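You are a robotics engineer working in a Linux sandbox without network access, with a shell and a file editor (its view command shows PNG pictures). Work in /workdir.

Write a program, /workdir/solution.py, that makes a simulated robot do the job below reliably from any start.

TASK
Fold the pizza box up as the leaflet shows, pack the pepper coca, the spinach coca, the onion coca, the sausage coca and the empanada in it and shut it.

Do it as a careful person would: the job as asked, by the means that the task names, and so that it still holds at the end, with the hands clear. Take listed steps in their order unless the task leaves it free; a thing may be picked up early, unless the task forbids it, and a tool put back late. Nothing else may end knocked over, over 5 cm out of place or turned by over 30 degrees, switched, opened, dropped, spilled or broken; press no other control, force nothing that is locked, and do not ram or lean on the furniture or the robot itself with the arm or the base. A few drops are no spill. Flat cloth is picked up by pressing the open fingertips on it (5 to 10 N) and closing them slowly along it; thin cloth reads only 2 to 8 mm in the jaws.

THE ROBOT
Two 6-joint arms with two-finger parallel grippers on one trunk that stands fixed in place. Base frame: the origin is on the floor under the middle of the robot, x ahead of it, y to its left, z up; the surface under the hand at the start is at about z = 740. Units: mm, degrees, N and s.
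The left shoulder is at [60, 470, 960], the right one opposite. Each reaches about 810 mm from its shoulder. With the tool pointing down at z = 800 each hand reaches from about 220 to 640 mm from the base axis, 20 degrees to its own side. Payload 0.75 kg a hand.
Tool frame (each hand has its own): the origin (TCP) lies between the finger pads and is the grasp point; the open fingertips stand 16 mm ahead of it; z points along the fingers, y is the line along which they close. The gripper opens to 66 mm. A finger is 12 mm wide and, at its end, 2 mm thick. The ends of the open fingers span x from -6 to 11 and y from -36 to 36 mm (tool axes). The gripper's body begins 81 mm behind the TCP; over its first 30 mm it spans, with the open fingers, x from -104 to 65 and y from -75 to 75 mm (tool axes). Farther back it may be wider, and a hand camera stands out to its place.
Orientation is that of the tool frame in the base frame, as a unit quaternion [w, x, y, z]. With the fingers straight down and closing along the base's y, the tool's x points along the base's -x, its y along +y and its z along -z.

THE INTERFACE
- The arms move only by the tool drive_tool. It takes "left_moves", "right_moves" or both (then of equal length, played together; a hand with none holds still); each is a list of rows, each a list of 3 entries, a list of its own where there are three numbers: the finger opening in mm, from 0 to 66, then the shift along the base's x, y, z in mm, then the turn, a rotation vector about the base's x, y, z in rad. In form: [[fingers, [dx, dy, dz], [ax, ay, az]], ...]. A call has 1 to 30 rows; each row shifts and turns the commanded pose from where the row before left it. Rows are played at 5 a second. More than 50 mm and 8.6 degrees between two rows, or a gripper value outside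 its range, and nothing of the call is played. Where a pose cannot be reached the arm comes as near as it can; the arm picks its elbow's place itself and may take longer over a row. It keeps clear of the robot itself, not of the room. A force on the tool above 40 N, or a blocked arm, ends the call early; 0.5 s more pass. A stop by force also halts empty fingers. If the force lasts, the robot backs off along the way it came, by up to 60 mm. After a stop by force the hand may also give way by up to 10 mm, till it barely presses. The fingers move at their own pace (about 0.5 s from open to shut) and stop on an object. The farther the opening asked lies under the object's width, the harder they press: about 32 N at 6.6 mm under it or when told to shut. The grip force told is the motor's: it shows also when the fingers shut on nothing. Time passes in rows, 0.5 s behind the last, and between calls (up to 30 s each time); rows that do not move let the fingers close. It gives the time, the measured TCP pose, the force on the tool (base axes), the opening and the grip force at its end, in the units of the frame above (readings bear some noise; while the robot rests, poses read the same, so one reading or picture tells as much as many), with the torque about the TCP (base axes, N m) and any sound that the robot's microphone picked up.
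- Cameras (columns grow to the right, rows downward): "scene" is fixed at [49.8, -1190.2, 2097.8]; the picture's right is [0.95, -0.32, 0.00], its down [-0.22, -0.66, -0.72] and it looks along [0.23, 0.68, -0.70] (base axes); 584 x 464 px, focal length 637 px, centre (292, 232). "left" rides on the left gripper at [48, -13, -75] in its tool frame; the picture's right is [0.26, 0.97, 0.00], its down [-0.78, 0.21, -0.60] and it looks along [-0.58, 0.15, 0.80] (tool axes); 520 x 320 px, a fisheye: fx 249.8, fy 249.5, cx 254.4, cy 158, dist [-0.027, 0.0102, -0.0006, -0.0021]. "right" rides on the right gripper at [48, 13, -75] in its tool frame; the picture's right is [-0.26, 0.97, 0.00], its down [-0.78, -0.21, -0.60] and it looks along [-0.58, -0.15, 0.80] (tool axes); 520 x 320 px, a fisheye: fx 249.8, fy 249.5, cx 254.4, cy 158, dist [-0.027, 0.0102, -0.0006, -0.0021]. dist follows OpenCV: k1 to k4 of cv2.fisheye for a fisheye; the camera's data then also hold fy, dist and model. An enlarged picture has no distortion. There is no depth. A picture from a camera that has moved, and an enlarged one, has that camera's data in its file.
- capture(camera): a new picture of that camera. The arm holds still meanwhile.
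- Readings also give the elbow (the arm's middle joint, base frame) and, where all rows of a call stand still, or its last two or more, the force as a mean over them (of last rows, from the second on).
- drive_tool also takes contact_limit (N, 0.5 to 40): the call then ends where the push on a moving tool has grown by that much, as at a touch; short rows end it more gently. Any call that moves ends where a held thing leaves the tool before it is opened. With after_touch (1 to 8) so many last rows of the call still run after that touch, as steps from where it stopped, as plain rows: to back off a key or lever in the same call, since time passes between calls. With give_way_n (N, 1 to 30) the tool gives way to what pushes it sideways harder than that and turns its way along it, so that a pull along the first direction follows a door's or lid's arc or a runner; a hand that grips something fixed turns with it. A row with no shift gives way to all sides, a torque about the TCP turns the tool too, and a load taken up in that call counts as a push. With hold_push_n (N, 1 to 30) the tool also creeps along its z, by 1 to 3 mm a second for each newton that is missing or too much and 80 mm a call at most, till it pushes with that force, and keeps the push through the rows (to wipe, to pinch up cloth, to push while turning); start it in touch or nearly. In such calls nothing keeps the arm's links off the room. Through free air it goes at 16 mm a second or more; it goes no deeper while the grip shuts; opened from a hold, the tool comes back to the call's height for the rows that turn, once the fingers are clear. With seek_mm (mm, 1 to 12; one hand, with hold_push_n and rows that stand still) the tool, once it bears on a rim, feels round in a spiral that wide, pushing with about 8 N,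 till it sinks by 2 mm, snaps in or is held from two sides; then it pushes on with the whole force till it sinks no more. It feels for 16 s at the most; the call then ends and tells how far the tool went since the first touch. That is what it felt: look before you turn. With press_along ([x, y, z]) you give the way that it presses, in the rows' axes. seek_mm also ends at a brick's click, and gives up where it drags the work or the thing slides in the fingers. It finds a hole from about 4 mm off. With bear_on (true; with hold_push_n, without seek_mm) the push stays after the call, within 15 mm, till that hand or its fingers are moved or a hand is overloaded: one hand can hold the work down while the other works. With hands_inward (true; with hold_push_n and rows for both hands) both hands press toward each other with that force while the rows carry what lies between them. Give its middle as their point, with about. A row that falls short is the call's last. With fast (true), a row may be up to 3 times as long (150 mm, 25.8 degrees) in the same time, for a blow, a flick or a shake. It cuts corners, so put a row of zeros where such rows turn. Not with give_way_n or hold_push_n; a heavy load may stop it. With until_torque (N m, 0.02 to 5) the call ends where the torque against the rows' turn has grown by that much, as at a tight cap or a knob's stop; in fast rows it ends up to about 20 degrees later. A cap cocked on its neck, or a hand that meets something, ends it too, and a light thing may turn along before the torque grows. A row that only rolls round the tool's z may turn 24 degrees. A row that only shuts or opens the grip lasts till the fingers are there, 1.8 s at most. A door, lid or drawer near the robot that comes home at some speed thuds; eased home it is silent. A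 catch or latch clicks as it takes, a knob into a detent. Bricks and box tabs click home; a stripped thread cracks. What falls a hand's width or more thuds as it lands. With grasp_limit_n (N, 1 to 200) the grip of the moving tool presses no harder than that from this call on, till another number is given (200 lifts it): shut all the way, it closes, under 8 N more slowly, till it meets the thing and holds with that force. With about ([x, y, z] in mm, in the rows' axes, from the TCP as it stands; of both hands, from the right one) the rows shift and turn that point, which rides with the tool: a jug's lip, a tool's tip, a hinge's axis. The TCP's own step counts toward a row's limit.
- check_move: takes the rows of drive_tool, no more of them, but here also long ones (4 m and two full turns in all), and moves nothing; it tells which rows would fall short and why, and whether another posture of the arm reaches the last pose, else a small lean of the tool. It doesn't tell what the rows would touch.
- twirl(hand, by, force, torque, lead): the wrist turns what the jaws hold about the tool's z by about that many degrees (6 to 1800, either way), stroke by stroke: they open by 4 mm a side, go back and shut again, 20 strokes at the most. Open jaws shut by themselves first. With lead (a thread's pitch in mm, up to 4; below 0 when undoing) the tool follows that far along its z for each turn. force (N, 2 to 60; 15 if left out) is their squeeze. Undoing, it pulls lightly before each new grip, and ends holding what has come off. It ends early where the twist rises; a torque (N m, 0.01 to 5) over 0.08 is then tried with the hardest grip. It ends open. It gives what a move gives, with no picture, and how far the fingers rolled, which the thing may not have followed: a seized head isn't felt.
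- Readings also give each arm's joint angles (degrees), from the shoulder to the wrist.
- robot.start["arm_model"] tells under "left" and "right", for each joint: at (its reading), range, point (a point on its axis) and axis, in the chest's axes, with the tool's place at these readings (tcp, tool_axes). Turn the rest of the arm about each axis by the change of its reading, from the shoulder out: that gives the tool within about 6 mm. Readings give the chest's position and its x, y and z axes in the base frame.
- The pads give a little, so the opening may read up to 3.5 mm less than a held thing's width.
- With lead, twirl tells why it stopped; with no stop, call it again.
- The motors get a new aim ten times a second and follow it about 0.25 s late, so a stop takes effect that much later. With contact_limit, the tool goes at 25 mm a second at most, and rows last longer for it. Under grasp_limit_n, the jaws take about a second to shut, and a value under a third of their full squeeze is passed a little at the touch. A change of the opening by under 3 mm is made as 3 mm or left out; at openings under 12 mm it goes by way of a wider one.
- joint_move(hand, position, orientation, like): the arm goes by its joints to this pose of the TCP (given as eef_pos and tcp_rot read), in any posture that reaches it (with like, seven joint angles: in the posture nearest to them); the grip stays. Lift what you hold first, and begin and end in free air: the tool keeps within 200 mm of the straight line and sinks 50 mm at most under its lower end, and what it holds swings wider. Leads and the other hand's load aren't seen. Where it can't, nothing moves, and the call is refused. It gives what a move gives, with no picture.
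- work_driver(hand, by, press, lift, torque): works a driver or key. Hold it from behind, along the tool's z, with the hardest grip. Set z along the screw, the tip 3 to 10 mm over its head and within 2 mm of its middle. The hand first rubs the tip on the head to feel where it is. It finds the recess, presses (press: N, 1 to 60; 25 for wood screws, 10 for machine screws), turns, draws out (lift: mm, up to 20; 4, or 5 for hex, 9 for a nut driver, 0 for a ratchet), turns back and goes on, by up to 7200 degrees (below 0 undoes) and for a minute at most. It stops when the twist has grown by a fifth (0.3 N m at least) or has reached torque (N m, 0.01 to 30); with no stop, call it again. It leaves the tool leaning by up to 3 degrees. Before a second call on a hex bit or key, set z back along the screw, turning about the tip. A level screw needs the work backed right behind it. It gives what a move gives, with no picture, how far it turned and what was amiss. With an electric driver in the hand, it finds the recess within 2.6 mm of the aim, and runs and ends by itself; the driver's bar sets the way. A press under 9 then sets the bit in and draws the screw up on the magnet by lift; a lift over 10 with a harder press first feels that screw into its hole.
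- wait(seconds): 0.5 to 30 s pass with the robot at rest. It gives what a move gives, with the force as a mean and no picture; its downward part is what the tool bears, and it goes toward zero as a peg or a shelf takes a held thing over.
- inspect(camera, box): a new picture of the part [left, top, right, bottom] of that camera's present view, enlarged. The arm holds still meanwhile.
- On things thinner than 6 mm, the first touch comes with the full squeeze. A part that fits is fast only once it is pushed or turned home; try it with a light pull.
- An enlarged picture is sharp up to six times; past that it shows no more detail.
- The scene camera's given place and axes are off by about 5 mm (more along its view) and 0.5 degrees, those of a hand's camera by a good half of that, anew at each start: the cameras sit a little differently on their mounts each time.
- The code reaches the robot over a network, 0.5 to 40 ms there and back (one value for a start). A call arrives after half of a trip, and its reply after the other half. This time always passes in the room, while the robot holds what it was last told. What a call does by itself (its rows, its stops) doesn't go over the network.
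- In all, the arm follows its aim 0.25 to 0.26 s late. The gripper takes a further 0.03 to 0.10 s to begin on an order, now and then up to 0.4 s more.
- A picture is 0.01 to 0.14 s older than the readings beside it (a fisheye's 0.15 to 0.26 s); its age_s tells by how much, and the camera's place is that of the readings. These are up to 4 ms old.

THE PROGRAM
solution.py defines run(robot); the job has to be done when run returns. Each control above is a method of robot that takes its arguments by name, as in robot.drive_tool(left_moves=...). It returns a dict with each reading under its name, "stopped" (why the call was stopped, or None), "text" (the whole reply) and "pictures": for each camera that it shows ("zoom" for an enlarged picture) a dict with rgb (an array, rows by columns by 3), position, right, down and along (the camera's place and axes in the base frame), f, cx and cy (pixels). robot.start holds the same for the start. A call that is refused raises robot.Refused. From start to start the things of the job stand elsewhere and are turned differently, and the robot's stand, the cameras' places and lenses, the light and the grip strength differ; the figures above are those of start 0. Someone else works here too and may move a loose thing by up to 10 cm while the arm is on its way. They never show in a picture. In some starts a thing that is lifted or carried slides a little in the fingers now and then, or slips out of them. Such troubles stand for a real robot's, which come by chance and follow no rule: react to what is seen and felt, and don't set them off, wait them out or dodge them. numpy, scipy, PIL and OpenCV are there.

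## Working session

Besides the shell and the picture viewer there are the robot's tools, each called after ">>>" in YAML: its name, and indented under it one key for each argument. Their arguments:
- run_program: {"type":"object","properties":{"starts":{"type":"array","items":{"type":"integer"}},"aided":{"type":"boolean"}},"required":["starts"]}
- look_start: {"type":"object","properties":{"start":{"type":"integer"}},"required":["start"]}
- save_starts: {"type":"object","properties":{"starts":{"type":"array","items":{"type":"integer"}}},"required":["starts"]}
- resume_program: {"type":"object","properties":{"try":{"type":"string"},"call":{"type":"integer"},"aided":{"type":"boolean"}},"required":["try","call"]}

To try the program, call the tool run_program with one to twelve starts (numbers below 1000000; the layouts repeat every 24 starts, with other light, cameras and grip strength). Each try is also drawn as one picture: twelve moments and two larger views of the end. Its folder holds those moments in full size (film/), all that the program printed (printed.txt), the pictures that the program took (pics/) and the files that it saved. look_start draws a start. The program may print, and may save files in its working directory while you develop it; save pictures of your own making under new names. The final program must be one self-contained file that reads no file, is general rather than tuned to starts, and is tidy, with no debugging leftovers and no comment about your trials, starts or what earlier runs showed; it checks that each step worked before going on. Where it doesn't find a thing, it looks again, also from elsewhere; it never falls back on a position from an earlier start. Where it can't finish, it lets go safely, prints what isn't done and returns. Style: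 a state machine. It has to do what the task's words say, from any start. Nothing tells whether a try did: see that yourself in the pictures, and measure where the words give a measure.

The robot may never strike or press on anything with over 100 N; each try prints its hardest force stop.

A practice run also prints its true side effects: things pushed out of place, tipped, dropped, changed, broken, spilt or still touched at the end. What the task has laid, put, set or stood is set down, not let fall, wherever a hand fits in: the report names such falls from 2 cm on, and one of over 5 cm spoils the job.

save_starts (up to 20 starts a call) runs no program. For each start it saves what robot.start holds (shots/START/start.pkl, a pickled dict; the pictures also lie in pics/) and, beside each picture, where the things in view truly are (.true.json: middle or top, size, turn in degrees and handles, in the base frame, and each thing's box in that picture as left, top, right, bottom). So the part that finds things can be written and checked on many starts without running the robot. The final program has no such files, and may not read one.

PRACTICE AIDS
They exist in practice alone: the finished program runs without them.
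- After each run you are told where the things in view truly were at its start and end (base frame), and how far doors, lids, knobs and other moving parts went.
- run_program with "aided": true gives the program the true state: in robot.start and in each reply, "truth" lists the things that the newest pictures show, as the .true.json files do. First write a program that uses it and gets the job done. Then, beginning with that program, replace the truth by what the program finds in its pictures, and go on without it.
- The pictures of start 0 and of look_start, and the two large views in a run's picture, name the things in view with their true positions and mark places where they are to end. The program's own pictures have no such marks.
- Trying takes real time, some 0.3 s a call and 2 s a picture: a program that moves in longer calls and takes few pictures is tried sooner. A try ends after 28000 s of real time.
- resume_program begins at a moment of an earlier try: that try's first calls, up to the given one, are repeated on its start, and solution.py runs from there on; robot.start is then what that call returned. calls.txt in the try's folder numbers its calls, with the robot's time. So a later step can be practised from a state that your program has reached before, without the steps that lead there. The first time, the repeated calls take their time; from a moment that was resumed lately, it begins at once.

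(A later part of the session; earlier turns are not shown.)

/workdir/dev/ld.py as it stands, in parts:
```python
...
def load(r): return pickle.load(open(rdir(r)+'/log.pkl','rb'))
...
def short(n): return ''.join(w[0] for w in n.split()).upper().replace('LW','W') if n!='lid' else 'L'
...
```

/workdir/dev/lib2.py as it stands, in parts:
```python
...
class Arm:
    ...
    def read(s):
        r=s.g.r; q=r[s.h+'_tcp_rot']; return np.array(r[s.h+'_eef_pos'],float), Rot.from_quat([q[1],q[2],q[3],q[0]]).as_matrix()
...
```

```bash
cd /workdir; cat > dev/q11.py <<'EOF'
"angles through roll/squeeze with one decimal: python3 dev/q11.py glob"
exec(open('/workdir/dev/ld.py').read())
import glob
for d in sorted(glob.glob('/workdir/runs/'+sys.argv[1]+'*')):
    try: L,K=load(d.split('/')[-1])
    except Exception as e: continue
    print('==',d.split('/')[-1]); seen=False; cnt=0
    for l in L:
        w=l['where'].split(':')[0]
        if w in('roll','rock','squeeze','pull_down'):
            box,A,fresh=l['truth']; seen=True; cnt+=1
            print(' ',l['n'],w[:5],' '.join(f"{short(n)}={A[n]:.1f}" for n in ('right side','left side','right front ear','left front ear','front wall','wall top','inner wall') if n in fresh), l['r'].get('heard',''))
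            if 'click' in l['r'].get('heard','') or cnt>int(sys.argv[2]): break
EOF
python3 dev/q11.py 086 10
```

```text
== 086_start26
  322 roll RS=91.4 LS=90.1 RFE=92.2 LFE=92.0 FW=90.2 WT=96.8 IW=54.0 
  323 roll RS=91.4 LS=89.8 RFE=89.9 LFE=89.9 FW=88.8 WT=94.9 IW=65.4 
  324 roll RS=91.4 LS=89.8 RFE=89.8 LFE=89.8 FW=88.8 WT=94.3 IW=66.2 
  325 rock RS=91.4 LS=91.5 RFE=89.8 LFE=89.8 FW=88.9 WT=92.3 IW=69.0 
  326 squee RS=91.4 LS=91.5 RFE=89.8 LFE=89.8 FW=88.9 WT=89.4 IW=73.1 
  327 squee RS=91.4 LS=91.5 RFE=89.8 LFE=89.8 FW=88.9 WT=88.7 IW=74.2 
  328 squee RS=91.4 LS=91.5 RFE=89.8 LFE=89.8 FW=88.7 WT=85.6 IW=78.9 
  329 squee RS=91.4 LS=91.5 RFE=89.6 LFE=89.6 FW=90.0 WT=69.9 IW=110.1 
  330 squee RS=91.4 LS=91.5 RFE=89.6 LFE=89.6 FW=90.0 WT=70.6 IW=109.5 
  331 pull_ RS=91.4 LS=91.5 RFE=89.6 LFE=89.6 FW=89.7 WT=75.0 IW=103.9 
  332 pull_ RS=91.4 LS=91.5 RFE=89.7 LFE=89.7 FW=90.1 WT=76.2 IW=104.2 
== 086_start27
  388 roll RS=91.5 LS=90.3 RFE=92.4 LFE=92.2 FW=90.5 WT=97.8 IW=53.3 
  389 roll RS=91.5 LS=90.1 RFE=91.4 LFE=90.7 FW=89.8 WT=96.9 IW=61.2 
  390 rock RS=91.5 LS=91.2 RFE=91.1 LFE=90.2 FW=89.6 WT=96.8 IW=61.6 
  391 squee RS=91.5 LS=91.5 RFE=89.6 LFE=89.6 FW=88.7 WT=85.0 IW=79.7 
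  392 squee RS=91.5 LS=91.5 RFE=89.6 LFE=89.6 FW=89.5 WT=71.8 IW=100.8 
  393 squee RS=91.5 LS=91.5 RFE=89.6 LFE=89.6 FW=90.0 WT=71.0 IW=109.1 
  394 squee RS=91.5 LS=91.3 RFE=89.6 LFE=89.6 FW=89.8 WT=75.4 IW=104.9 
  395 pull_ RS=91.5 LS=91.3 RFE=89.6 LFE=89.6 FW=89.6 WT=77.6 IW=101.4 
  396 pull_ RS=91.5 LS=91.5 RFE=89.6 LFE=89.6 FW=90.0 WT=78.8 IW=101.6 
  397 pull_ RS=91.5 LS=91.4 RFE=89.7 LFE=89.7 FW=90.1 WT=78.9 IW=101.5 
  398 pull_ RS=91.5 LS=91.4 RFE=89.6 LFE=89.6 FW=90.0 WT=80.7 IW=99.8 click, click
== 086_start31
  335 roll RS=90.9 LS=90.4 RFE=92.3 LFE=92.1 FW=90.5 WT=98.0 IW=54.7 
  336 roll RS=90.9 LS=90.2 RFE=91.4 LFE=91.0 FW=90.0 WT=97.0 IW=60.8 
  337 rock RS=90.9 LS=91.5 RFE=90.6 LFE=90.1 FW=89.3 WT=96.9 IW=61.9 
  338 squee RS=90.9 LS=91.5 RFE=89.6 LFE=89.6 FW=88.8 WT=95.4 IW=64.6 
  339 squee RS=90.9 LS=91.5 RFE=89.6 LFE=89.6 FW=88.8 WT=93.3 IW=67.5 
  340 squee RS=90.9 LS=91.5 RFE=89.6 LFE=89.6 FW=88.9 WT=92.4 IW=68.9 
  341 squee RS=90.9 LS=91.5 RFE=89.6 LFE=89.6 FW=88.9 WT=76.9 IW=92.5 
  342 squee RS=90.9 LS=90.3 RFE=89.6 LFE=89.6 FW=90.0 WT=70.4 IW=109.7 
  343 squee RS=90.9 LS=90.1 RFE=89.6 LFE=89.6 FW=89.7 WT=80.4 IW=100.0 click, click
== 086_start32
  289 roll RS=91.4 LS=90.8 RFE=92.6 LFE=92.5 FW=90.6 WT=98.2 IW=50.1 
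  290 roll RS=91.4 LS=90.4 RFE=89.8 LFE=89.8 FW=88.8 WT=96.3 IW=63.4 
  291 roll RS=91.3 LS=89.8 RFE=89.6 LFE=89.6 FW=88.8 WT=95.9 IW=63.9 
  292 rock RS=91.3 LS=91.2 RFE=89.6 LFE=89.6 FW=88.9 WT=92.2 IW=69.2 
  293 squee RS=91.3 LS=91.5 RFE=89.6 LFE=89.6 FW=89.8 WT=81.2 IW=84.1 
  294 squee RS=91.3 LS=91.5 RFE=90.0 LFE=90.0 FW=90.5 WT=71.2 IW=100.0 
  295 squee RS=91.3 LS=91.5 RFE=89.8 LFE=89.8 FW=90.3 WT=70.8 IW=109.3 
  296 squee RS=91.3 LS=91.5 RFE=89.6 LFE=89.6 FW=89.7 WT=78.3 IW=102.1 
  297 pull_ RS=91.3 LS=91.4 RFE=89.6 LFE=89.6 FW=89.6 WT=78.2 IW=100.8 
  298 pull_ RS=91.3 LS=91.4 RFE=89.6 LFE=89.6 FW=90.0 WT=79.0 IW=101.4 
  299 pull_ RS=91.3 LS=91.5 RFE=89.7 LFE=89.7 FW=90.2 WT=79.0 IW=101.4 
== 086_start36
  311 roll RS=89.5 LS=86.6 RFE=90.8 LFE=89.4 FW=88.7 WT=52.3 IW=102.4 
  312 roll RS=89.6 LS=86.9 RFE=90.3 LFE=89.5 FW=89.3 WT=52.6 IW=109.5 
  313 rock RS=91.8 LS=87.2 RFE=89.6 LFE=89.5 FW=89.3 WT=52.4 IW=109.9 
  314 squee RS=91.8 LS=87.6 RFE=89.9 LFE=90.0 FW=90.6 WT=57.5 IW=121.8 
  315 squee RS=91.8 LS=87.8 RFE=90.0 LFE=90.0 FW=90.5 WT=59.0 IW=120.0 
  316 pull_ RS=91.8 LS=87.8 RFE=89.9 LFE=89.8 FW=90.3 WT=53.2 IW=120.5 
  317 pull_ RS=91.8 LS=87.9 RFE=89.9 LFE=90.0 FW=90.6 WT=57.7 IW=121.6 
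  318 pull_ RS=91.8 LS=87.9 RFE=89.9 LFE=90.0 FW=90.5 WT=58.6 IW=120.8 
  319 pull_ RS=91.8 LS=88.0 RFE=89.9 LFE=90.0 FW=90.5 WT=59.8 IW=119.7 
  320 squee RS=91.8 LS=88.0 RFE=90.0 LFE=90.0 FW=90.5 WT=60.0 IW=119.5 
  321 pull_ RS=91.8 LS=88.0 RFE=89.8 LFE=89.6 FW=89.9 WT=52.6 IW=117.2 
== 086_start37
  331 roll RS=91.2 LS=90.3 RFE=92.1 LFE=91.5 FW=90.5 WT=98.0 IW=53.5 
  332 roll RS=91.2 LS=90.2 RFE=91.9 LFE=91.1 FW=90.3 WT=97.5 IW=59.7 
  333 rock RS=91.2 LS=91.5 RFE=91.6 LFE=90.4 FW=90.1 WT=97.3 IW=60.2 
  334 squee RS=91.2 LS=91.5 RFE=89.6 LFE=89.6 FW=88.8 WT=93.4 IW=67.5 
  335 squee RS=91.2 LS=91.5 RFE=89.6 LFE=89.6 FW=88.7 WT=82.0 IW=84.2 
  336 squee RS=91.2 LS=91.6 RFE=89.6 LFE=89.6 FW=90.0 WT=69.5 IW=110.6 
  337 squee RS=91.2 LS=91.7 RFE=89.6 LFE=89.6 FW=90.0 WT=70.0 IW=110.0 
  338 pull_ RS=91.2 LS=91.7 RFE=89.6 LFE=89.6 FW=89.8 WT=69.6 IW=109.0 
  339 pull_ RS=91.2 LS=91.7 RFE=89.6 LFE=89.6 FW=90.0 WT=69.5 IW=110.6 
  340 pull_ RS=91.2 LS=91.7 RFE=89.6 LFE=89.6 FW=90.0 WT=69.6 IW=110.5 
  341 pull_ RS=91.2 LS=91.7 RFE=89.6 LFE=89.6 FW=90.0 WT=70.3 IW=109.8 
== 086_start38
  287 roll RS=90.9 LS=90.1 RFE=91.8 LFE=90.8 FW=90.2 WT=97.2 IW=55.6 
  288 roll RS=90.9 LS=90.0 RFE=91.2 LFE=90.1 FW=89.8 WT=96.9 IW=61.2 
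  289 rock RS=90.9 LS=90.0 RFE=90.6 LFE=89.6 FW=89.3 WT=96.7 IW=62.1 
  290 squee RS=90.9 LS=90.0 RFE=89.6 LFE=89.5 FW=88.8 WT=93.9 IW=66.7 
  291 squee RS=90.9 LS=90.1 RFE=89.6 LFE=89.6 FW=88.9 WT=92.3 IW=69.0 
  292 squee RS=90.9 LS=90.0 RFE=89.6 LFE=89.6 FW=89.0 WT=75.9 IW=94.2 
  293 squee RS=90.9 LS=89.7 RFE=89.6 LFE=89.6 FW=90.0 WT=69.9 IW=110.2 
  294 squee RS=90.9 LS=89.8 RFE=89.6 LFE=89.6 FW=90.0 WT=70.0 IW=110.1 
  295 pull_ RS=90.9 LS=90.2 RFE=89.6 LFE=89.6 FW=89.8 WT=69.6 IW=108.7 
  296 pull_ RS=90.8 LS=90.2 RFE=89.6 LFE=89.6 FW=90.0 WT=69.8 IW=110.2 
  297 pull_ RS=90.8 LS=89.6 RFE=89.6 LFE=89.6 FW=90.0 WT=70.8 IW=109.3 
== 086_start41
  297 roll RS=91.5 LS=90.3 RFE=92.3 LFE=92.1 FW=90.3 WT=97.8 IW=52.9 
  298 roll RS=91.5 LS=90.1 RFE=91.4 LFE=90.9 FW=89.8 WT=97.0 IW=61.0 
  299 rock RS=91.5 LS=91.3 RFE=91.2 LFE=90.4 FW=89.6 WT=97.1 IW=61.1 
  300 squee RS=91.5 LS=91.5 RFE=89.6 LFE=89.7 FW=88.8 WT=94.4 IW=66.0 
  301 squee RS=91.5 LS=91.5 RFE=89.6 LFE=89.6 FW=88.8 WT=89.2 IW=73.6 
  302 squee RS=91.5 LS=91.5 RFE=89.6 LFE=89.6 FW=90.0 WT=70.6 IW=109.6 
  303 squee RS=91.5 LS=91.5 RFE=89.6 LFE=89.6 FW=89.7 WT=78.9 IW=101.5 
  304 pull_ RS=91.5 LS=91.5 RFE=89.6 LFE=89.6 FW=89.6 WT=79.8 IW=99.3 
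  305 pull_ RS=91.5 LS=91.4 RFE=89.6 LFE=89.6 FW=90.0 WT=80.7 IW=99.8 click, click
== 086_start43
  315 roll RS=91.0 LS=90.4 RFE=92.2 LFE=92.0 FW=90.5 WT=97.7 IW=56.2 
  316 roll RS=91.0 LS=90.4 RFE=91.4 LFE=91.1 FW=89.9 WT=96.9 IW=61.0 
  317 rock RS=91.0 LS=91.5 RFE=90.6 LFE=90.1 FW=89.3 WT=96.7 IW=62.1 
  318 squee RS=91.0 LS=91.5 RFE=89.6 LFE=89.6 FW=88.8 WT=89.4 IW=73.3 
  319 squee RS=91.0 LS=91.5 RFE=89.6 LFE=89.6 FW=88.7 WT=87.1 IW=76.7 
  320 squee RS=91.0 LS=91.7 RFE=89.6 LFE=89.6 FW=90.0 WT=69.5 IW=110.5 
  321 squee RS=91.0 LS=91.7 RFE=89.6 LFE=89.6 FW=90.0 WT=69.5 IW=110.6 
  322 pull_ RS=91.0 LS=91.7 RFE=89.6 LFE=89.6 FW=89.6 WT=69.9 IW=106.0 
  323 pull_ RS=91.0 LS=91.7 RFE=89.6 LFE=89.6 FW=90.0 WT=69.5 IW=110.6 
  324 pull_ RS=91.0 LS=91.7 RFE=89.6 LFE=89.6 FW=90.0 WT=69.5 IW=110.6 
  325 pull_ RS=91.0 LS=91.7 RFE=89.6 LFE=89.6 FW=90.0 WT=70.3 IW=109.8 
== 086_start44
  311 roll RS=90.0 LS=91.3 RFE=90.7 LFE=91.0 FW=89.3 WT=96.7 IW=56.1 
  312 roll RS=90.0 LS=91.3 RFE=89.9 LFE=90.0 FW=88.8 WT=96.6 IW=62.9 
  313 rock RS=90.0 LS=91.3 RFE=89.5 LFE=89.6 FW=88.8 WT=96.4 IW=63.2 
  314 squee RS=90.0 LS=91.3 RFE=89.5 LFE=89.6 FW=88.8 WT=88.3 IW=74.9 
  315 squee RS=90.0 LS=91.3 RFE=89.6 LFE=89.6 FW=89.7 WT=73.7 IW=96.6 
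  316 squee RS=89.9 LS=91.2 RFE=89.6 LFE=89.6 FW=90.0 WT=71.0 IW=109.1 
  317 squee RS=89.9 LS=91.2 RFE=89.6 LFE=89.6 FW=89.8 WT=75.1 IW=105.1 
  318 pull_ RS=90.0 LS=91.2 RFE=89.6 LFE=89.6 FW=89.6 WT=77.8 IW=101.2 
  319 pull_ RS=90.0 LS=91.2 RFE=89.6 LFE=89.6 FW=89.7 WT=78.5 IW=101.9 
  320 pull_ RS=89.6 LS=91.2 RFE=89.6 LFE=89.6 FW=89.7 WT=78.8 IW=101.6 
  321 pull_ RS=89.6 LS=91.2 RFE=89.6 LFE=89.6 FW=89.6 WT=80.9 IW=99.6 click, click
== 086_start46
  385 roll RS=89.4 LS=91.5 RFE=89.5 LFE=90.1 FW=88.5 WT=93.0 IW=58.8 
  386 roll RS=89.0 LS=91.5 RFE=89.5 LFE=89.6 FW=88.7 WT=86.1 IW=78.1 
  387 roll RS=89.0 LS=91.5 RFE=89.6 LFE=89.6 FW=89.2 WT=88.0 IW=73.8 
  388 rock RS=91.5 LS=91.5 RFE=89.6 LFE=89.6 FW=89.1 WT=88.1 IW=73.6 
  389 squee RS=91.5 LS=91.5 RFE=89.6 LFE=89.6 FW=90.0 WT=70.7 IW=109.4 
  390 squee RS=91.5 LS=91.5 RFE=89.6 LFE=89.6 FW=89.7 WT=78.2 IW=102.1 
  391 pull_ RS=91.5 LS=91.5 RFE=89.6 LFE=89.6 FW=89.6 WT=78.0 IW=101.0 
  392 pull_ RS=91.5 LS=91.4 RFE=89.6 LFE=89.6 FW=89.7 WT=79.2 IW=101.2 
  393 pull_ RS=91.4 LS=91.4 RFE=89.6 LFE=89.6 FW=89.7 WT=79.2 IW=101.2 
  394 pull_ RS=91.5 LS=91.4 RFE=89.6 LFE=89.6 FW=89.6 WT=80.6 IW=99.8 click, click
== 086_start47
  327 roll RS=91.4 LS=90.4 RFE=92.3 LFE=92.1 FW=90.5 WT=98.1 IW=55.0 
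  328 roll RS=91.4 LS=90.4 RFE=91.7 LFE=91.4 FW=90.0 WT=97.0 IW=60.7 
  329 rock RS=91.4 LS=91.5 RFE=91.3 LFE=90.7 FW=89.8 WT=97.1 IW=61.0 
  330 squee RS=91.4 LS=91.5 RFE=89.6 LFE=89.6 FW=88.8 WT=91.1 IW=70.7 
  331 squee RS=91.4 LS=91.5 RFE=89.6 LFE=89.6 FW=88.7 WT=82.8 IW=83.1 
  332 squee RS=91.4 LS=91.7 RFE=89.6 LFE=89.6 FW=90.0 WT=69.6 IW=110.5 
  333 squee RS=91.4 LS=91.7 RFE=89.6 LFE=89.6 FW=90.0 WT=69.9 IW=110.2 
  334 pull_ RS=91.4 LS=91.7 RFE=89.6 LFE=89.6 FW=89.2 WT=72.7 IW=99.6 
  335 pull_ RS=91.4 LS=91.7 RFE=89.6 LFE=89.6 FW=90.0 WT=69.5 IW=110.5 
  336 pull_ RS=91.4 LS=91.7 RFE=89.6 LFE=89.6 FW=90.0 WT=69.7 IW=110.3 
  337 pull_ RS=91.4 LS=91.7 RFE=89.6 LFE=89.6 FW=90.0 WT=69.7 IW=110.4 
```

```bash
cd /workdir; python3 dev/q11.py 086_start38 30 | tail -n +9; python3 dev/tr.py 086_start38 287 312 FW,WT,IW,RS,LS; python3 dev/tr.py 086_start31 343 356 FW,WT,IW,RS,LS; sed -n 25,34p runs/086_start31/say.txt
```

```text
  294 squee RS=90.9 LS=89.8 RFE=89.6 LFE=89.6 FW=90.0 WT=70.0 IW=110.1 
  295 pull_ RS=90.9 LS=90.2 RFE=89.6 LFE=89.6 FW=89.8 WT=69.6 IW=108.7 
  296 pull_ RS=90.8 LS=90.2 RFE=89.6 LFE=89.6 FW=90.0 WT=69.8 IW=110.2 
  297 pull_ RS=90.8 LS=89.6 RFE=89.6 LFE=89.6 FW=90.0 WT=70.8 IW=109.3 
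  298 pull_ RS=90.9 LS=89.6 RFE=89.6 LFE=89.6 FW=89.7 WT=79.6 IW=100.9 click, click
287 roll:1995 t809 box 408 -162 1 LS=90 FW=90 WT=97 IW=56 RS=91
288 roll:1995 t810 box 408 -162 0 LS=90 FW=90 WT=97 IW=61 RS=91 |r [-2 -77 11] miss[2 -2 0] ff[0 0 -1] F[-2 1 7] w25 G7
289 rock:1634 t814 box 408 -162 0 LS=90 FW=89 WT=97 IW=62 RS=91 |l [-101 57 29] miss[-1 -4 1] ff[1 0 -14] F[-6 5 16] w2 G29
290 squeeze:2005 t815 box 408 -162 0 LS=90 FW=89 WT=94 IW=67 RS=91 |r [-1 -79 11] miss[1 -2 -1] ff[0 0 0] F[-1 2 13] w23 G25
291 squeeze:2005 t816 box 408 -162 0 LS=90 FW=89 WT=92 IW=69 RS=91 |r [-1 -79 11] miss[1 -3 -1] ff[0 0 0] F[0 3 5] w22 G24
292 squeeze:2005 t818 box 408 -162 0 LS=90 FW=89 WT=76 IW=94 RS=91 |r [-1 -82 12] miss[1 0 -2] ff[0 -4 0] F[-4 7 5] w16 G18
293 squeeze:2005 t819 box 409 -163 0 LS=90 FW=90 WT=70 IW=110 RS=91 |r [0 -86 12] miss[0 1 -3] ff[0 -4 3] F[-3 7 -1] w8 G22
294 squeeze:2009 t821 box 409 -163 0 LS=90 FW=90 WT=70 IW=110 RS=91 |r [0 -86 12] miss[0 1 -2] ff[0 0 -9] F[0 2 7] w8 G21
295 pull_down:2017 t823 box 408 -165 -1 LS=90 FW=90 WT=70 IW=109 RS=91 |r [-3 -90 20] miss[3 1 3] ff[0 0 0] F[4 6 -5] w14 G1
296 pull_down:2018 t824 box 408 -166 -1 LS=90 FW=90 WT=70 IW=110 RS=91 |r [-4 -89 21] miss[4 0 3] ff[0 0 0] F[4 6 -1] w8 G29
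297 pull_down:2019 t826 box 408 -166 -1 LS=90 FW=90 WT=71 IW=109 RS=91 |r [-4 -89 20] miss[4 0 2] ff[0 0 -14] F[-4 1 19] w8 G29
298 pull_down:2021 t828 box 408 -166 -1 LS=90 FW=90 WT=80 IW=101 RS=91 |r [-4 -89 18] miss[4 0 3] ff[0 0 -22] F[6 6 10] w8 G29
299 squeeze:2009 t831 box 407 -166 -2 LS=90 FW=90 WT=80 IW=101 RS=91 |r [-5 -89 18] miss[5 1 3] ff[0 0 -9] F[-1 2 0] w9 G7
300 t833 box 407 -166 -2 LS=90 FW=90 WT=79 IW=100 RS=91
301 let_go:1640 t836 box 408 -167 -1 LS=90 FW=90 WT=79 IW=100 RS=91
308 hover:1494 t849 box 408 -167 -1 FW=90 WT=79 IW=100 |l [108 245 14] miss[0 0 0] ff[0 0 0] F[-4 4 2] w66 G0
309 hover:1496 t850 box 408 -167 -1 FW=90 WT=79 IW=100 |l [109 243 9] miss[0 0 0] ff[0 0 0] F[-12 8 1] w66 G0
310 t852 box 408 -167 -1 FW=90 WT=79 IW=100 |l [111 243 4] miss[-1 0 -2] ff[0 0 -12] F[-4 1 18] w66 G0
311 t854 box 407 -165 -2 FW=90 WT=79 IW=100 |l [109 245 4] miss[-1 -1 -1] ff[-2 0 -20] F[1 -1 18] w60 G9
312 t855 box 407 -165 -1 FW=90 WT=79 IW=100 |l [109 245 5] miss[-1 -2 -1] ff[-2 0 -30] F[14 -14 27] w60 G9
343 squeeze:2009 t916 box 410 23 143 IW=100 WT=80 FW=90 RS=91 LS=90 |l [-5 -99 13] miss[5 15 -3] ff[0 0 -9] F[-11 1 7] w10 G6
344 t919 box 408 23 144 IW=99 WT=80 FW=90 RS=91 LS=90
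345 let_go:1640 t921 box 406 20 146 IW=99 WT=80 FW=90 RS=91 LS=90
343 HEARD squeeze:2009 click, click
354 NOFIT 354 look:1288<inspect<perform
356 fold_front>fold_front 404 24 147 FW=51~5(90) WT=36~2(80) IW=63~8(99) RFE=86~2(90) LS=89 err[-2  4  1]
359 NOFIT 359 look:1288<sight<take
359 EXC the box is not where it was
367 NOFIT 367 look:1288<inspect<recover
369 recover>fold_front 405 24 147 WT=36~3(80) RFE=86~3(90) err[-1  4  1]
378 NOFIT 378 look:1288<inspect<perform
380 fold_front>fold_front 405 24 147 WT=36~3(80) RFE=86~3(90) err[-1  4  1]
412 fold_front>fold_front 402 25 147 FW=89 WT=84~2 IW=96~2 RFE=90 LFE=90 err[1 4 1]
```

```bash
cd /workdir; cat src/d_vision.py
```

```text
# ---------------------------------------------------------------- seeing the box

def sample(image, pixels):
    return ndimage.map_coordinates(image, [pixels[..., 1], pixels[..., 0]], order=1, mode="nearest")


def parabola_peak(profiles, index):
    """The fraction by which each profile's peak lies beside its highest sample."""
    a, b, c = (profiles[np.arange(len(index)), index + k] for k in (-1, 0, 1))
    return np.clip(0.5 * (a - c) / np.minimum(a - 2 * b + c, -1e-6), -1, 1)


class Picture:
    """A picture with its lens, and a mask of where it shows the room and not the robot."""

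    def __init__(self, data, arm=None):
        self.rgb, self.arm = np.asarray(data["rgb"]), arm
        self.lens = {key: data.get(key) for key in ("f", "fy", "cx", "cy", "dist")}
        self.fisheye = data.get("model") == "fisheye"
        left, _, right = np.linalg.svd(np.c_[data["right"], data["down"], data["along"]])
        self.pose = pose(data["position"], left @ right)
        if arm:
            self.joints, self.mount = arm.read_joints(), inverse(arm.read_pose()) @ self.pose
        self.pixel = 1 / data["f"]
        self.clear = np.zeros(self.rgb.shape[:2], np.uint8)
        self.clear[3:-3, 3:-3] = 1
        if self.fisheye:
            rows, columns = np.indices(self.clear.shape)
            self.clear[np.hypot(columns - data["cx"], rows - data["cy"]) > 245] = 0
        smooth = cv2.GaussianBlur(self.rgb.astype(np.float32), (0, 0), 0.6)
        self.white = np.maximum(smooth[..., 2] - 0.45 * smooth[..., 0], 0)
        self.scale = cv2.dilate(self.white, np.ones((7, 7), np.uint8)) + 0.3 * np.percentile(self.white, 95) + 3

    def project(self, points):
        """The pixels of points given in the camera's frame."""
        lens = self.lens
        if self.fisheye:
            radius = length(points[..., :2]) + 1e-9
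            angle = np.minimum(np.arctan2(radius, points[..., 2]), 1.4)
            gain = angle * np.polyval([*lens["dist"][::-1], 1], angle ** 2) / radius
        else:
            gain = 1 / np.maximum(points[..., 2], 1e-3)
        focal = [lens["f"], lens["fy"] or lens["f"]]
        return points[..., :2] * gain[..., None] * focal + [lens["cx"] - 0.5, lens["cy"] - 0.5]

    def cells(self, pixels):
        """The nearest row and column, held within the picture."""
        columns, rows = np.moveaxis(np.clip(np.rint(pixels), 0, np.array(self.clear.shape[::-1]) - 1).astype(int), -1, 0)
        return rows, columns

    def shows(self, pixels):
        return self.clear[self.cells(pixels)] > 0

    def hide(self, camera, parts):
        for part in parts:
            points = placed(inverse(camera), part)
            points = points[points[:, 2] > 0.2 * length(points)]
            if len(points) > 2:
                hull = cv2.convexHull(np.rint(self.project(points)).astype(np.int32))
                cv2.fillConvexPoly(self.clear, hull, 0)
                cv2.polylines(self.clear, [hull], True, 0, 5)

    def edge_maps(self, slack):
        """For twelve directions, how surely the white ends that way within some pixels."""
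        gx, gy = (cv2.Sobel(self.white, cv2.CV_32F, *order) / (4 * self.scale) for order in ((1, 0), (0, 1)))
        strength = np.clip((np.hypot(gx, gy) - 0.08) / 0.17, 0, 1) * self.clear
        way = bearing(-gy, -gx)
        disc = cv2.getStructuringElement(cv2.MORPH_ELLIPSE, (2 * slack - 1,) * 2)
        return np.array([cv2.GaussianBlur(cv2.dilate(strength * (abs(wrapped(way - 30 * k)) < 27), disc), (0, 0), slack / 2)
                         for k in range(12)])

    def find_edges(self, rays, across, reach):
        """How many pixels beside each ray the white ends, and whether it does so clearly."""
        steps = np.arange(-reach - 1.5, reach + 1.6, 0.5)
        pixels = self.project(rays[:, None] + across[:, None] * (steps * self.pixel)[:, None])
        white = sample(self.white, pixels)
        drop = (white[:, :-4] - white[:, 4:]) / sample(self.scale, pixels[:, 2:-2])
        steps, inner = steps[2:-2], drop[:, 1:-1]
        peaks = (inner >= drop[:, :-2]) & (inner > drop[:, 2:]) & (inner > 0.13) & self.shows(pixels[:, 3:-3])
        best = (peaks * np.minimum(inner, 0.35) / (1 + (steps[1:-1] / reach) ** 2 * 2)).argmax(1)
        return steps[best + 1] + 0.5 * parabola_peak(drop, best + 1), peaks.any(1)


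def finger_lines(width):
    """Points on the fingertips' outlines, the way along each line, and a point inside that finger."""
    a, b = np.array([7.7, width / 2, FINGERTIP]), np.array([-2.6, width / 2, FINGERTIP])
    lines = ((a + Y, np.array([0.2, 0.46, -1]) * 18, 8), (a, b - a, 6), (b, np.array([-0.32, 0.09, -1]) * 25, 8))
    one = np.array([(start + way * share, unit(way), (2.5, width / 2 + 2, 6))
                    for start, way, count in lines for share in np.linspace(0.2, 0.85, count)])
    return np.moveaxis(np.r_[one, one * [1, -1, 1]], 1, 0)


class Tracker:
    """A Kalman filter over each arm's joint offsets, camera mount and joint gains, the box's place and its creases."""
    PER_ARM = 18
    PLACE, ANGLES = slice(36, 39), slice(39, 39 + len(CREASES))
    SIZE = ANGLES.stop
    PICTURE_DOUBT = np.r_[[0.4] * 3, [0.1] * 3, [0.4] * len(CREASES)]

    def __init__(self):
        self.forget()

    def forget(self):
        self.x, self.guesses = np.zeros(self.SIZE), ()
        arm = [1.2, 1, 1, 2.5, 2, 1.5] + [3] * 3 + [0.3] * 3 + [0.006, 0.012, 0.012, 0.004, 0.006, 0.002]
        self.P = np.diag(np.array(arm * 2 + [300, 300, 90] + [0.2] * len(CREASES)) ** 2)

    def first(self, arm):
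        return 0 if arm.name == "left" else self.PER_ARM

    def true_joints(self, arm, read, x=None):
        own = (self.x if x is None else x)[self.first(arm):]
        return read + own[:6] + own[12:18] * (read - arm.usual_joints)

    def motor_joints(self, arm, true):
        own = self.x[self.first(arm):]
        return arm.usual_joints + (true - own[:6] - arm.usual_joints) / (1 + own[12:18])

    @property
    def place(self):
        return self.x[self.PLACE].copy()

    @property
    def angles(self):
        return dict(zip(CREASES, self.x[self.ANGLES]))

    @property
    def doubts(self):
        return dict(zip(CREASES, np.sqrt(np.diag(self.P))[self.ANGLES]))

    @property
    def place_doubt(self):
        return np.sqrt(np.diag(self.P))[self.PLACE]

    def knows(self, creases, within):
        return not self.guesses and self.place_doubt[2] < 1.2 and all(self.doubts[name] < within for name in creases)

    def assume(self, index, value, doubt):
        self.P[index, :] = self.P[:, index] = 0
        self.x[index], self.P[index, index] = value, doubt ** 2

    def assume_place(self, place, mm, degrees):
        for index, value, doubt in zip(np.r_[self.PLACE], place, (mm, mm, degrees)):
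            self.assume(index, value, doubt)

    def assume_angle(self, crease, angle, doubt):
        self.assume(self.ANGLES.start + CREASES.index(crease), angle, doubt)

    def loosen(self, mm, degrees, creases=(), by=0.0):
        """The box may have moved by about so much, and some of its creases too."""
        doubt = np.r_[np.zeros(self.PLACE.start), mm, mm, degrees, [by * (name in creases) for name in CREASES]]
        self.P += np.diag(doubt ** 2)

    def camera(self, picture, x=None):
        """Where a picture was truly taken from."""
        if picture.arm is None:
            return picture.pose
        arm, mount = picture.arm, (self.x if x is None else x)[self.first(picture.arm):][6:12]
        return arm.linkage.pose(self.true_joints(arm, picture.joints, x)) @ nudged(picture.mount, mount)

    def fit_fingers(self, picture):
        """Find where the camera sits on the hand from the outlines of the fingertips."""
        arm = picture.arm
        span = slice(self.first(arm) + 6, self.first(arm) + 12)
        mount = nudged(picture.mount, self.x[span])
        spread = self.P[span, span] + np.diag([0.25] * 3 + [0.06] * 3) ** 2
        points, along, inside = finger_lines(arm.width)
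        image = cv2.GaussianBlur(picture.rgb.astype(np.float32).max(2), (0, 0), 0.7)

        def outline(change):
            at, ahead, within = picture.project(placed(inverse(nudged(mount, change)), [points, points + along, inside]))
            normal = unit((ahead - at)[:, ::-1] * [1, -1])
            return at, normal * np.sign(((at - within) * normal).sum(1))[:, None]

        change = np.zeros(6)
        if spread[0, 0] > 2:
            slides, logarithm, tries = grid(range(-26, 27), range(-26, 27))[:, None], np.log(image + 10), []
            for depth in np.arange(-7.5, 8, 2.5):
                at, normal = outline(np.r_[mount[:3, 2] * depth, 0, 0, 0])
                rise = sample(logarithm, at + slides + normal * 1.5) - sample(logarithm, at + slides - normal * 1.5)
                score = np.clip(rise, -0.5, 0.6).sum(1)
                tries.append((score.max(), *(-slides[score.argmax(), 0] * (105 - depth) * picture.pixel), depth))
            change[:3] = mount[:3, :3] @ max(tries)[1:]
        for reach in (4, 3, 2, 2):
            at, normal = outline(change)
            steps = np.arange(-reach - 1, reach + 1.1, 0.5)
            profile = sample(image, at[:, None] + normal[:, None] * steps[:, None])
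            rise = profile[:, 2:] - profile[:, :-2]
            best = rise[:, 1:-1].argmax(1) + 1
            error, clear = steps[best + 1] + 0.5 * parabola_peak(rise, best), rise[np.arange(len(at)), best] > 10
            J = np.stack([((outline(change + 0.1 * e)[0] - at) * normal).sum(1) / 0.1 for e in np.eye(6)], 1)
            weight = clear / (1 + (3 * error / reach) ** 2) ** 2 / 0.6 ** 2
            information = J.T @ (J * weight[:, None]) + inverse(spread)
            change += np.linalg.solve(information, J.T @ (weight * error) - inverse(spread) @ change)
        if (clear & (abs(error) < 1)).sum() > 24:
            gain = self.P[:, span] @ inverse(spread)
            self.x = self.x + gain @ change
            self.P = self.P - gain @ (spread - inverse(information)) @ gain.T

    def assume_angles(self, guess):
        for crease, (angle, doubt) in guess.items():
            self.assume_angle(crease, angle, doubt)

    def expect_either(self, *guesses):
        """Some creases are in one of several states, each given as angles with their doubts."""
        self.guesses = guesses
        self.assume_angles(guesses[0])

    def possible_angles(self):
        """The states that the box may be in, as far as is known."""
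        angles, doubts = self.angles, self.doubts
        for guess, sign in product(self.guesses or [{}], (-1.5, 0, 1.5)):
            states = {**{name: (angles[name], doubts[name]) for name in CREASES}, **guess}
            yield {name: angle + sign * doubt for name, (angle, doubt) in states.items()}

    def fit_box(self, picture):
        """Match the box's model to a picture. Tells whether the picture agrees with it."""
        fits = []
        for guess in self.guesses or [{}]:
            self.assume_angles(guess)
            fits.append(BoxFit(self, picture, guess))
            fits[-1].run()
        fit = max(fits, key=lambda fit: fit.score)
        self.assume_angles(fit.guess)
        if fit.matched < min(max(0.5 * fit.expected, 40), max(0.75 * fit.expected, 20)):
            return fit.expected < 25 or fit.matched > 0.55 * fit.expected
        close = [other for other in fits if other.score > fit.score - 12]
        if all(abs(other.x - fit.x)[self.ANGLES].max() < 10 for other in close):
            self.x, self.P, self.guesses = fit.x[:self.SIZE], inverse(fit.information)[:self.SIZE, :self.SIZE], ()
        return True


class BoxFit:
    """One picture's match: a coarse search for the place and for doubtful creases, then a fine fit of all."""

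    def __init__(self, tracker, picture, guess):
        self.tracker, self.picture, self.guess = tracker, picture, guess
        self.prior = np.r_[tracker.x, np.zeros(len(tracker.PICTURE_DOUBT))]
        self.x = self.prior.copy()
        self.spread = np.diag(np.r_[np.zeros(tracker.SIZE), tracker.PICTURE_DOUBT ** 2])
        self.spread[:tracker.SIZE, :tracker.SIZE] = tracker.P
        self.information = inverse(self.spread)
        self.open = np.array([doubt > 2.5 for doubt in tracker.doubts.values()])
        self.matched = self.expected = 0

    def run(self):
        wrist = self.tracker.first(self.picture.arm) + 3
        self.search_place()
        self.refine((4, 3) if self.spread[wrist, wrist] < 0.3 else (12, 12, 9, 6, 4, 3))
        self.search_angles()
        self.refine((4, 3, 2, 2))

    @property
    def score(self):
        return self.matched - (self.expected - self.matched)

    def camera(self, x):
        """The camera's pose in the box's frame."""
        T = inverse(planar(x[Tracker.PLACE])) @ self.tracker.camera(self.picture, x)
        return nudged(T, x[Tracker.SIZE:][:6])

    def angles(self):
        return dict(zip(CREASES, self.x[Tracker.ANGLES] + self.x[Tracker.SIZE + 6:]))

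    def sensitivity(self):
        """How the camera's pose and the creases change with the state."""
        G, here, first = np.zeros((6 + len(CREASES), len(self.x))), self.camera(self.x), self.tracker.first(self.picture.arm)
        for k in np.r_[first:first + Tracker.PER_ARM, Tracker.PLACE]:
            G[:6, k] = difference(self.camera(self.x + 1e-3 * np.eye(len(self.x))[k]), here) / 1e-3
        G[6:, Tracker.ANGLES], G[:, Tracker.SIZE:] = np.eye(len(CREASES)), np.eye(len(G))
        return G

    def settled(self):
        """The samples that hang on no crease whose angle is still open."""
        return ~SOLID.turns_with[:, self.open].any(1)[SOLID.panels]

    def support(self, maps, camera, points, across):
        """How well the picture bears out each edge point, seen from a camera or from each of many."""
        view = inverse(camera)
        at = self.picture.project(placed(view, points))
        way = self.picture.project(placed(view, points + across)) - at
        heading = np.rint(bearing(way[..., 1], way[..., 0]) / 30).astype(int) % 12
        return (maps[(heading, *self.picture.cells(at))] - 0.3) * self.picture.shows(at)

    def search_place(self):
        camera = self.camera(self.x)
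        G = self.sensitivity()[:6]
        doubt = np.sqrt(np.diag(G @ self.spread @ G.T))
        mm, degrees = self.tracker.place_doubt[:2].max() + doubt[3:5].max() * camera[2, 3] / 57, doubt[5]
        points, across, _ = SOLID.edges(self.angles(), camera[:3, 3], self.picture.pixel, self.settled())
        if len(points) < 20:
            return
        pick = np.linspace(0, len(points) - 1, min(len(points), 160)).astype(int)
        best = np.zeros(3)
        reach = np.clip(3 * np.array([mm, mm, degrees]), [4, 4, 1.5], [110, 110, 24])
        for _ in range(2):
            slack = int(np.clip(reach[0] / 9 / (camera[2, 3] * self.picture.pixel), 2, 8))
            moves = best + grid(*(np.linspace(-r, r, n) for r, n in zip(reach, (17, 17, 11))))
            score = self.support(self.picture.edge_maps(slack), inverse(planar(moves, 0)) @ camera, points[pick], across[pick])
            best = moves[(score.sum(1) - 0.5 * ((moves / [mm + 1, mm + 1, degrees + 0.5]) ** 2).sum(1)).argmax()]
            reach = reach / 4
            if slack == 2:
                break
        self.x[Tracker.PLACE] += np.r_[(planar(self.x[Tracker.PLACE])[:2, :2] @ best[:2]), best[2]]

    def search_angles(self):
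        maps, camera = self.picture.edge_maps(2), self.camera(self.x)
        for k in np.flatnonzero(self.open):
            name, index = CREASES[k], Tracker.ANGLES.start + k
            self.open[k] = False
            among = SOLID.turns_with[SOLID.panels, k] & self.settled()
            doubt = np.sqrt(self.spread[index, index])
            reach = max(3 * doubt, 24)
            tries = np.arange(-reach, reach + 1, 0.7 if name in ("back wall", "lid") else 1.5)
            tries = tries[abs(self.prior[index] + tries - 60) < 130]
            scores = np.array([self.support(maps, camera, *SOLID.edges(
                {**self.angles(), name: self.prior[index] + off}, camera[:3, 3], self.picture.pixel, among)[:2]).sum()
                for off in tries])
            ranks = scores - np.minimum(0.5 * (tries / doubt) ** 2, 5)
            best = ranks.argmax()
            rivals = ranks[abs(tries - tries[best]) > 12]
            if among.any() and scores[best] > 2 and ranks[best] > rivals.max(initial=-9) + 1:
                self.x[index] = self.prior[index] + tries[best]
            else:
                self.open[k] = True

    def refine(self, reaches):
        for reach in reaches:
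            camera, angles, picture = self.camera(self.x), self.angles(), self.picture
            points, across, index = SOLID.edges(angles, camera[:3, 3], picture.pixel, self.settled())
            keep = picture.shows(picture.project(placed(inverse(camera), points)))
            keep &= placed(planar(self.x[Tracker.PLACE]), points)[:, 0] > STAND_EDGE + 5
            points, across, index = points[keep], across[keep], index[keep]
            sight = points - camera[:3, 3]
            span = length(sight) * picture.pixel
            error, found = picture.find_edges(unit(sight) @ camera[:3, :3], across @ camera[:3, :3], reach)
            hinges, axes = SOLID.crease_axes(angles)
            lever = (np.cross(axes, points[:, None] - hinges) * across[:, None]).sum(2) * SOLID.turns_with[SOLID.panels[index]]
            J = np.c_[-across, -np.radians(np.cross(sight, across)), np.radians(lever)] / span[:, None] @ self.sensitivity()
            doubt = 0.5 ** 2 + (SOLID.doubt[index] / span) ** 2
            change, slack = np.zeros(len(self.x)), inverse(self.spread)
            for scale in (reach / 2, reach / 3):
                weight = found / (1 + (error - J @ change) ** 2 / (scale ** 2 + doubt)) ** 2 / doubt / max(4, scale ** 2)
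                self.information = J.T @ (J * weight[:, None]) + slack
                change = np.linalg.solve(self.information, J.T @ (weight * error) - slack @ (self.x - self.prior))
            self.x += change
            self.matched, self.expected = (found & ((error - J @ change) ** 2 < 1 + doubt)).sum(), len(points)
```

```bash
cd /workdir; python3 dev/tr.py 086_start36 292 313 FW,WT,IW,RS,LS,LFE,RFE | cut -c1-150; sed -n 1,60p runs/086_start36/say.txt | cut -c1-150
```

```text
295 hover:1494 t842 box 364 -77 -173 RFE=94 FW=0 RS=92 LS=92 |r [100 56 64] miss[0 0 0] ff[0 0 0] F[-1 -1 2] w30 G0
296 take:1620 t843 box 364 -77 -173 RFE=94 FW=0 RS=92 LS=92 |r [101 49 31] miss[-1 1 -1] ff[0 0 0] F[2 2 3] w30 G0
297 take:1621 t844 box 363 -76 -173 RFE=94 FW=0 RS=92 LS=92 |r [102 49 30] miss[-2 1 0] ff[0 0 0] F[2 3 3] w2 G27
300 hover:1494 t849 box 364 -76 -173 RFE=94 WT=-0 IW=0 FW=0 RS=92 LFE=52 |l [-1 -189 32] miss[0 0 0] ff[0 0 0] F[1 -1 3] w60 G0
301 hover:1496 t850 box 364 -76 -173 RFE=94 WT=-0 IW=0 FW=0 RS=92 LFE=51 |l [2 -190 29] miss[0 0 0] ff[0 0 0] F[2 -3 3] w60 G0
302 raise_wall:1966 t851 box 364 -76 -173 RFE=94 WT=-0 IW=0 FW=0 RS=92 LFE=51 |l [0 -184 22] miss[0 -1 -1] ff[0 0 0] F[2 -3 4] w60 G0
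303 raise_wall:1969 t852 box 364 -79 -173 /11 RFE=94 WT=-0 IW=0 FW=0 RS=83 LFE=51 |r [102 50 74] miss[-2 0 1] ff[0 0 0] F[0 0 -4] w2 G27
304 raise_wall:1970 t854 box 365 -79 -173 /11 RFE=94 WT=-0 IW=0 FW=0 RS=83 LFE=51 |l [0 -159 22] miss[0 -1 0] ff[0 0 0] F[2 -4 2] w60 G0
305 stand_at:1627 t856 box 368 -80 -173 RFE=94 WT=3 IW=3 FW=6 RS=89 LFE=52 |r [102 52 30] miss[0 -2 0] ff[0 0 -14] F[-4 -5 6] w2 G27
306 raise_wall:1972 t861 box 369 -84 -174 RFE=94 WT=1 IW=1 FW=30 RS=89 LFE=63
310 hover:1494 t865 box 368 -84 -174 RFE=94 WT=1 IW=1 FW=30 RS=89 LFE=63 |l [0 -221 41] miss[0 0 0] ff[0 0 0] F[0 0 2] w30 G0
311 roll:1995 t872 box 369 -85 -174 RFE=91 WT=52 IW=102 FW=89 RS=90 LFE=89 LS=87
312 roll:1995 t873 box 368 -85 -174 RFE=90 WT=53 IW=110 FW=89 RS=90 LFE=90 LS=87 |l [3 -80 11] miss[-3 0 1] ff[0 0 -1] F[3 -3 -1] w23 G3
313 rock:1634 t877 box 368 -84 -174 RFE=90 WT=52 IW=110 FW=89 RS=92 LFE=90 LS=87 |r [105 51 29] miss[-2 -4 0] ff[-1 0 -14] F[6 5 19] w2 G26
29 survey>fold_sides 467 2 194  err[-6 -3  0]
46 fold_sides>fold_sides 477 17 199 RS=8 err[-4 -3  0]
63 fold_sides>fold_sides 470 13 202 FW=-0(3) LS=5 err[-6 -5  0]
81 fold_sides>fold_sides 453 17 199 LS=13 err[-5 -7  0]
104 fold_sides>fold_sides 463 23 203 FW=-0(3) RS=81(83) RFE=-35~10(-4) RBE=-35~10(-1) err[-6 -3  0]
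128 fold_sides>fold_sides 465 22 203 RS=95 RBE=-33 err[-5 -3  0]
156 fold_sides>fold_sides 461 22 205 LS=86(84) LFE=-2 LBE=-35~10(-1)
181 fold_sides>fold_sides 460 20 205 LS=96 LFE=-43 LBE=-41 err[-3 -4 -1]
181 fold_sides>fold_ears 460 20 205  err[-3 -4 -1]
183 fold_ears>fold_ears 460 20 205  err[-3 -4 -1]
194 fold_ears>fold_ears 393 -60 151 RS=92 err[-2 -3  0]
211 fold_ears>fold_ears 394 -62 150 RS=89(92) RFE=91 err[-3 -4  0]
222 fold_ears>fold_ears 360 -60 202 RS=93
232 STOP   row 18 (left): the arm was blocke
237 recover>fold_ears 370 -96 204 LS=91 LFE=96(52) err[-2 -4  0]
254 fold_ears>fold_ears 369 -95 205 RS=90(92) RFE=93 RBE=98 LFE=96(52) err[-5 -4  0]
270 fold_ears>fold_ears 367 -96 204 LFE=96(52) LBE=100 err[-4 -4  0]
270 fold_ears>fold_front 367 -96 204 LFE=96(52) err[-4 -4  0]
281 fold_front>fold_front 366 -97 203 RS=92 err[-3 -4 -1]
292 fold_front>fold_front 362 -80 187 
332 fold_front>fold_front 366 -82 187 FW=49(51) WT=37~2(34) IW=69~2(72) RS=91 RFE=86~2(90) LS=90 LFE=86~2
344 fold_front>fold_front 367 -83 187 LBE=99(96) err[-2 -4  0]
353 fold_front>fold_front 367 -83 187 LS=92 LBE=99(96) err[-3 -4  0]
387 fold_front>fold_front 369 -83 187 IW=69~2(72) RS=92 RFE=86~2(89)
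397 STOP roll:1995  row 21 (left): the held thing lef
421 fold_front>fold_front 369 -83 188 RFE=86~2(89)
454 fold_front>fold_front 369 -82 189 RFE=86~2(89)
484 fold_front>fold_front 368 -81 191 RFE=86~2(89)
515 fold_front>fold_front 369 -80 192 RFE=86~2(90)
515 STUCK rolling the front did not work in 6 tries
516 give_up>None 369 -80 192 
516 end 22:58 real 1699s cpu 32s sim 1266s
```

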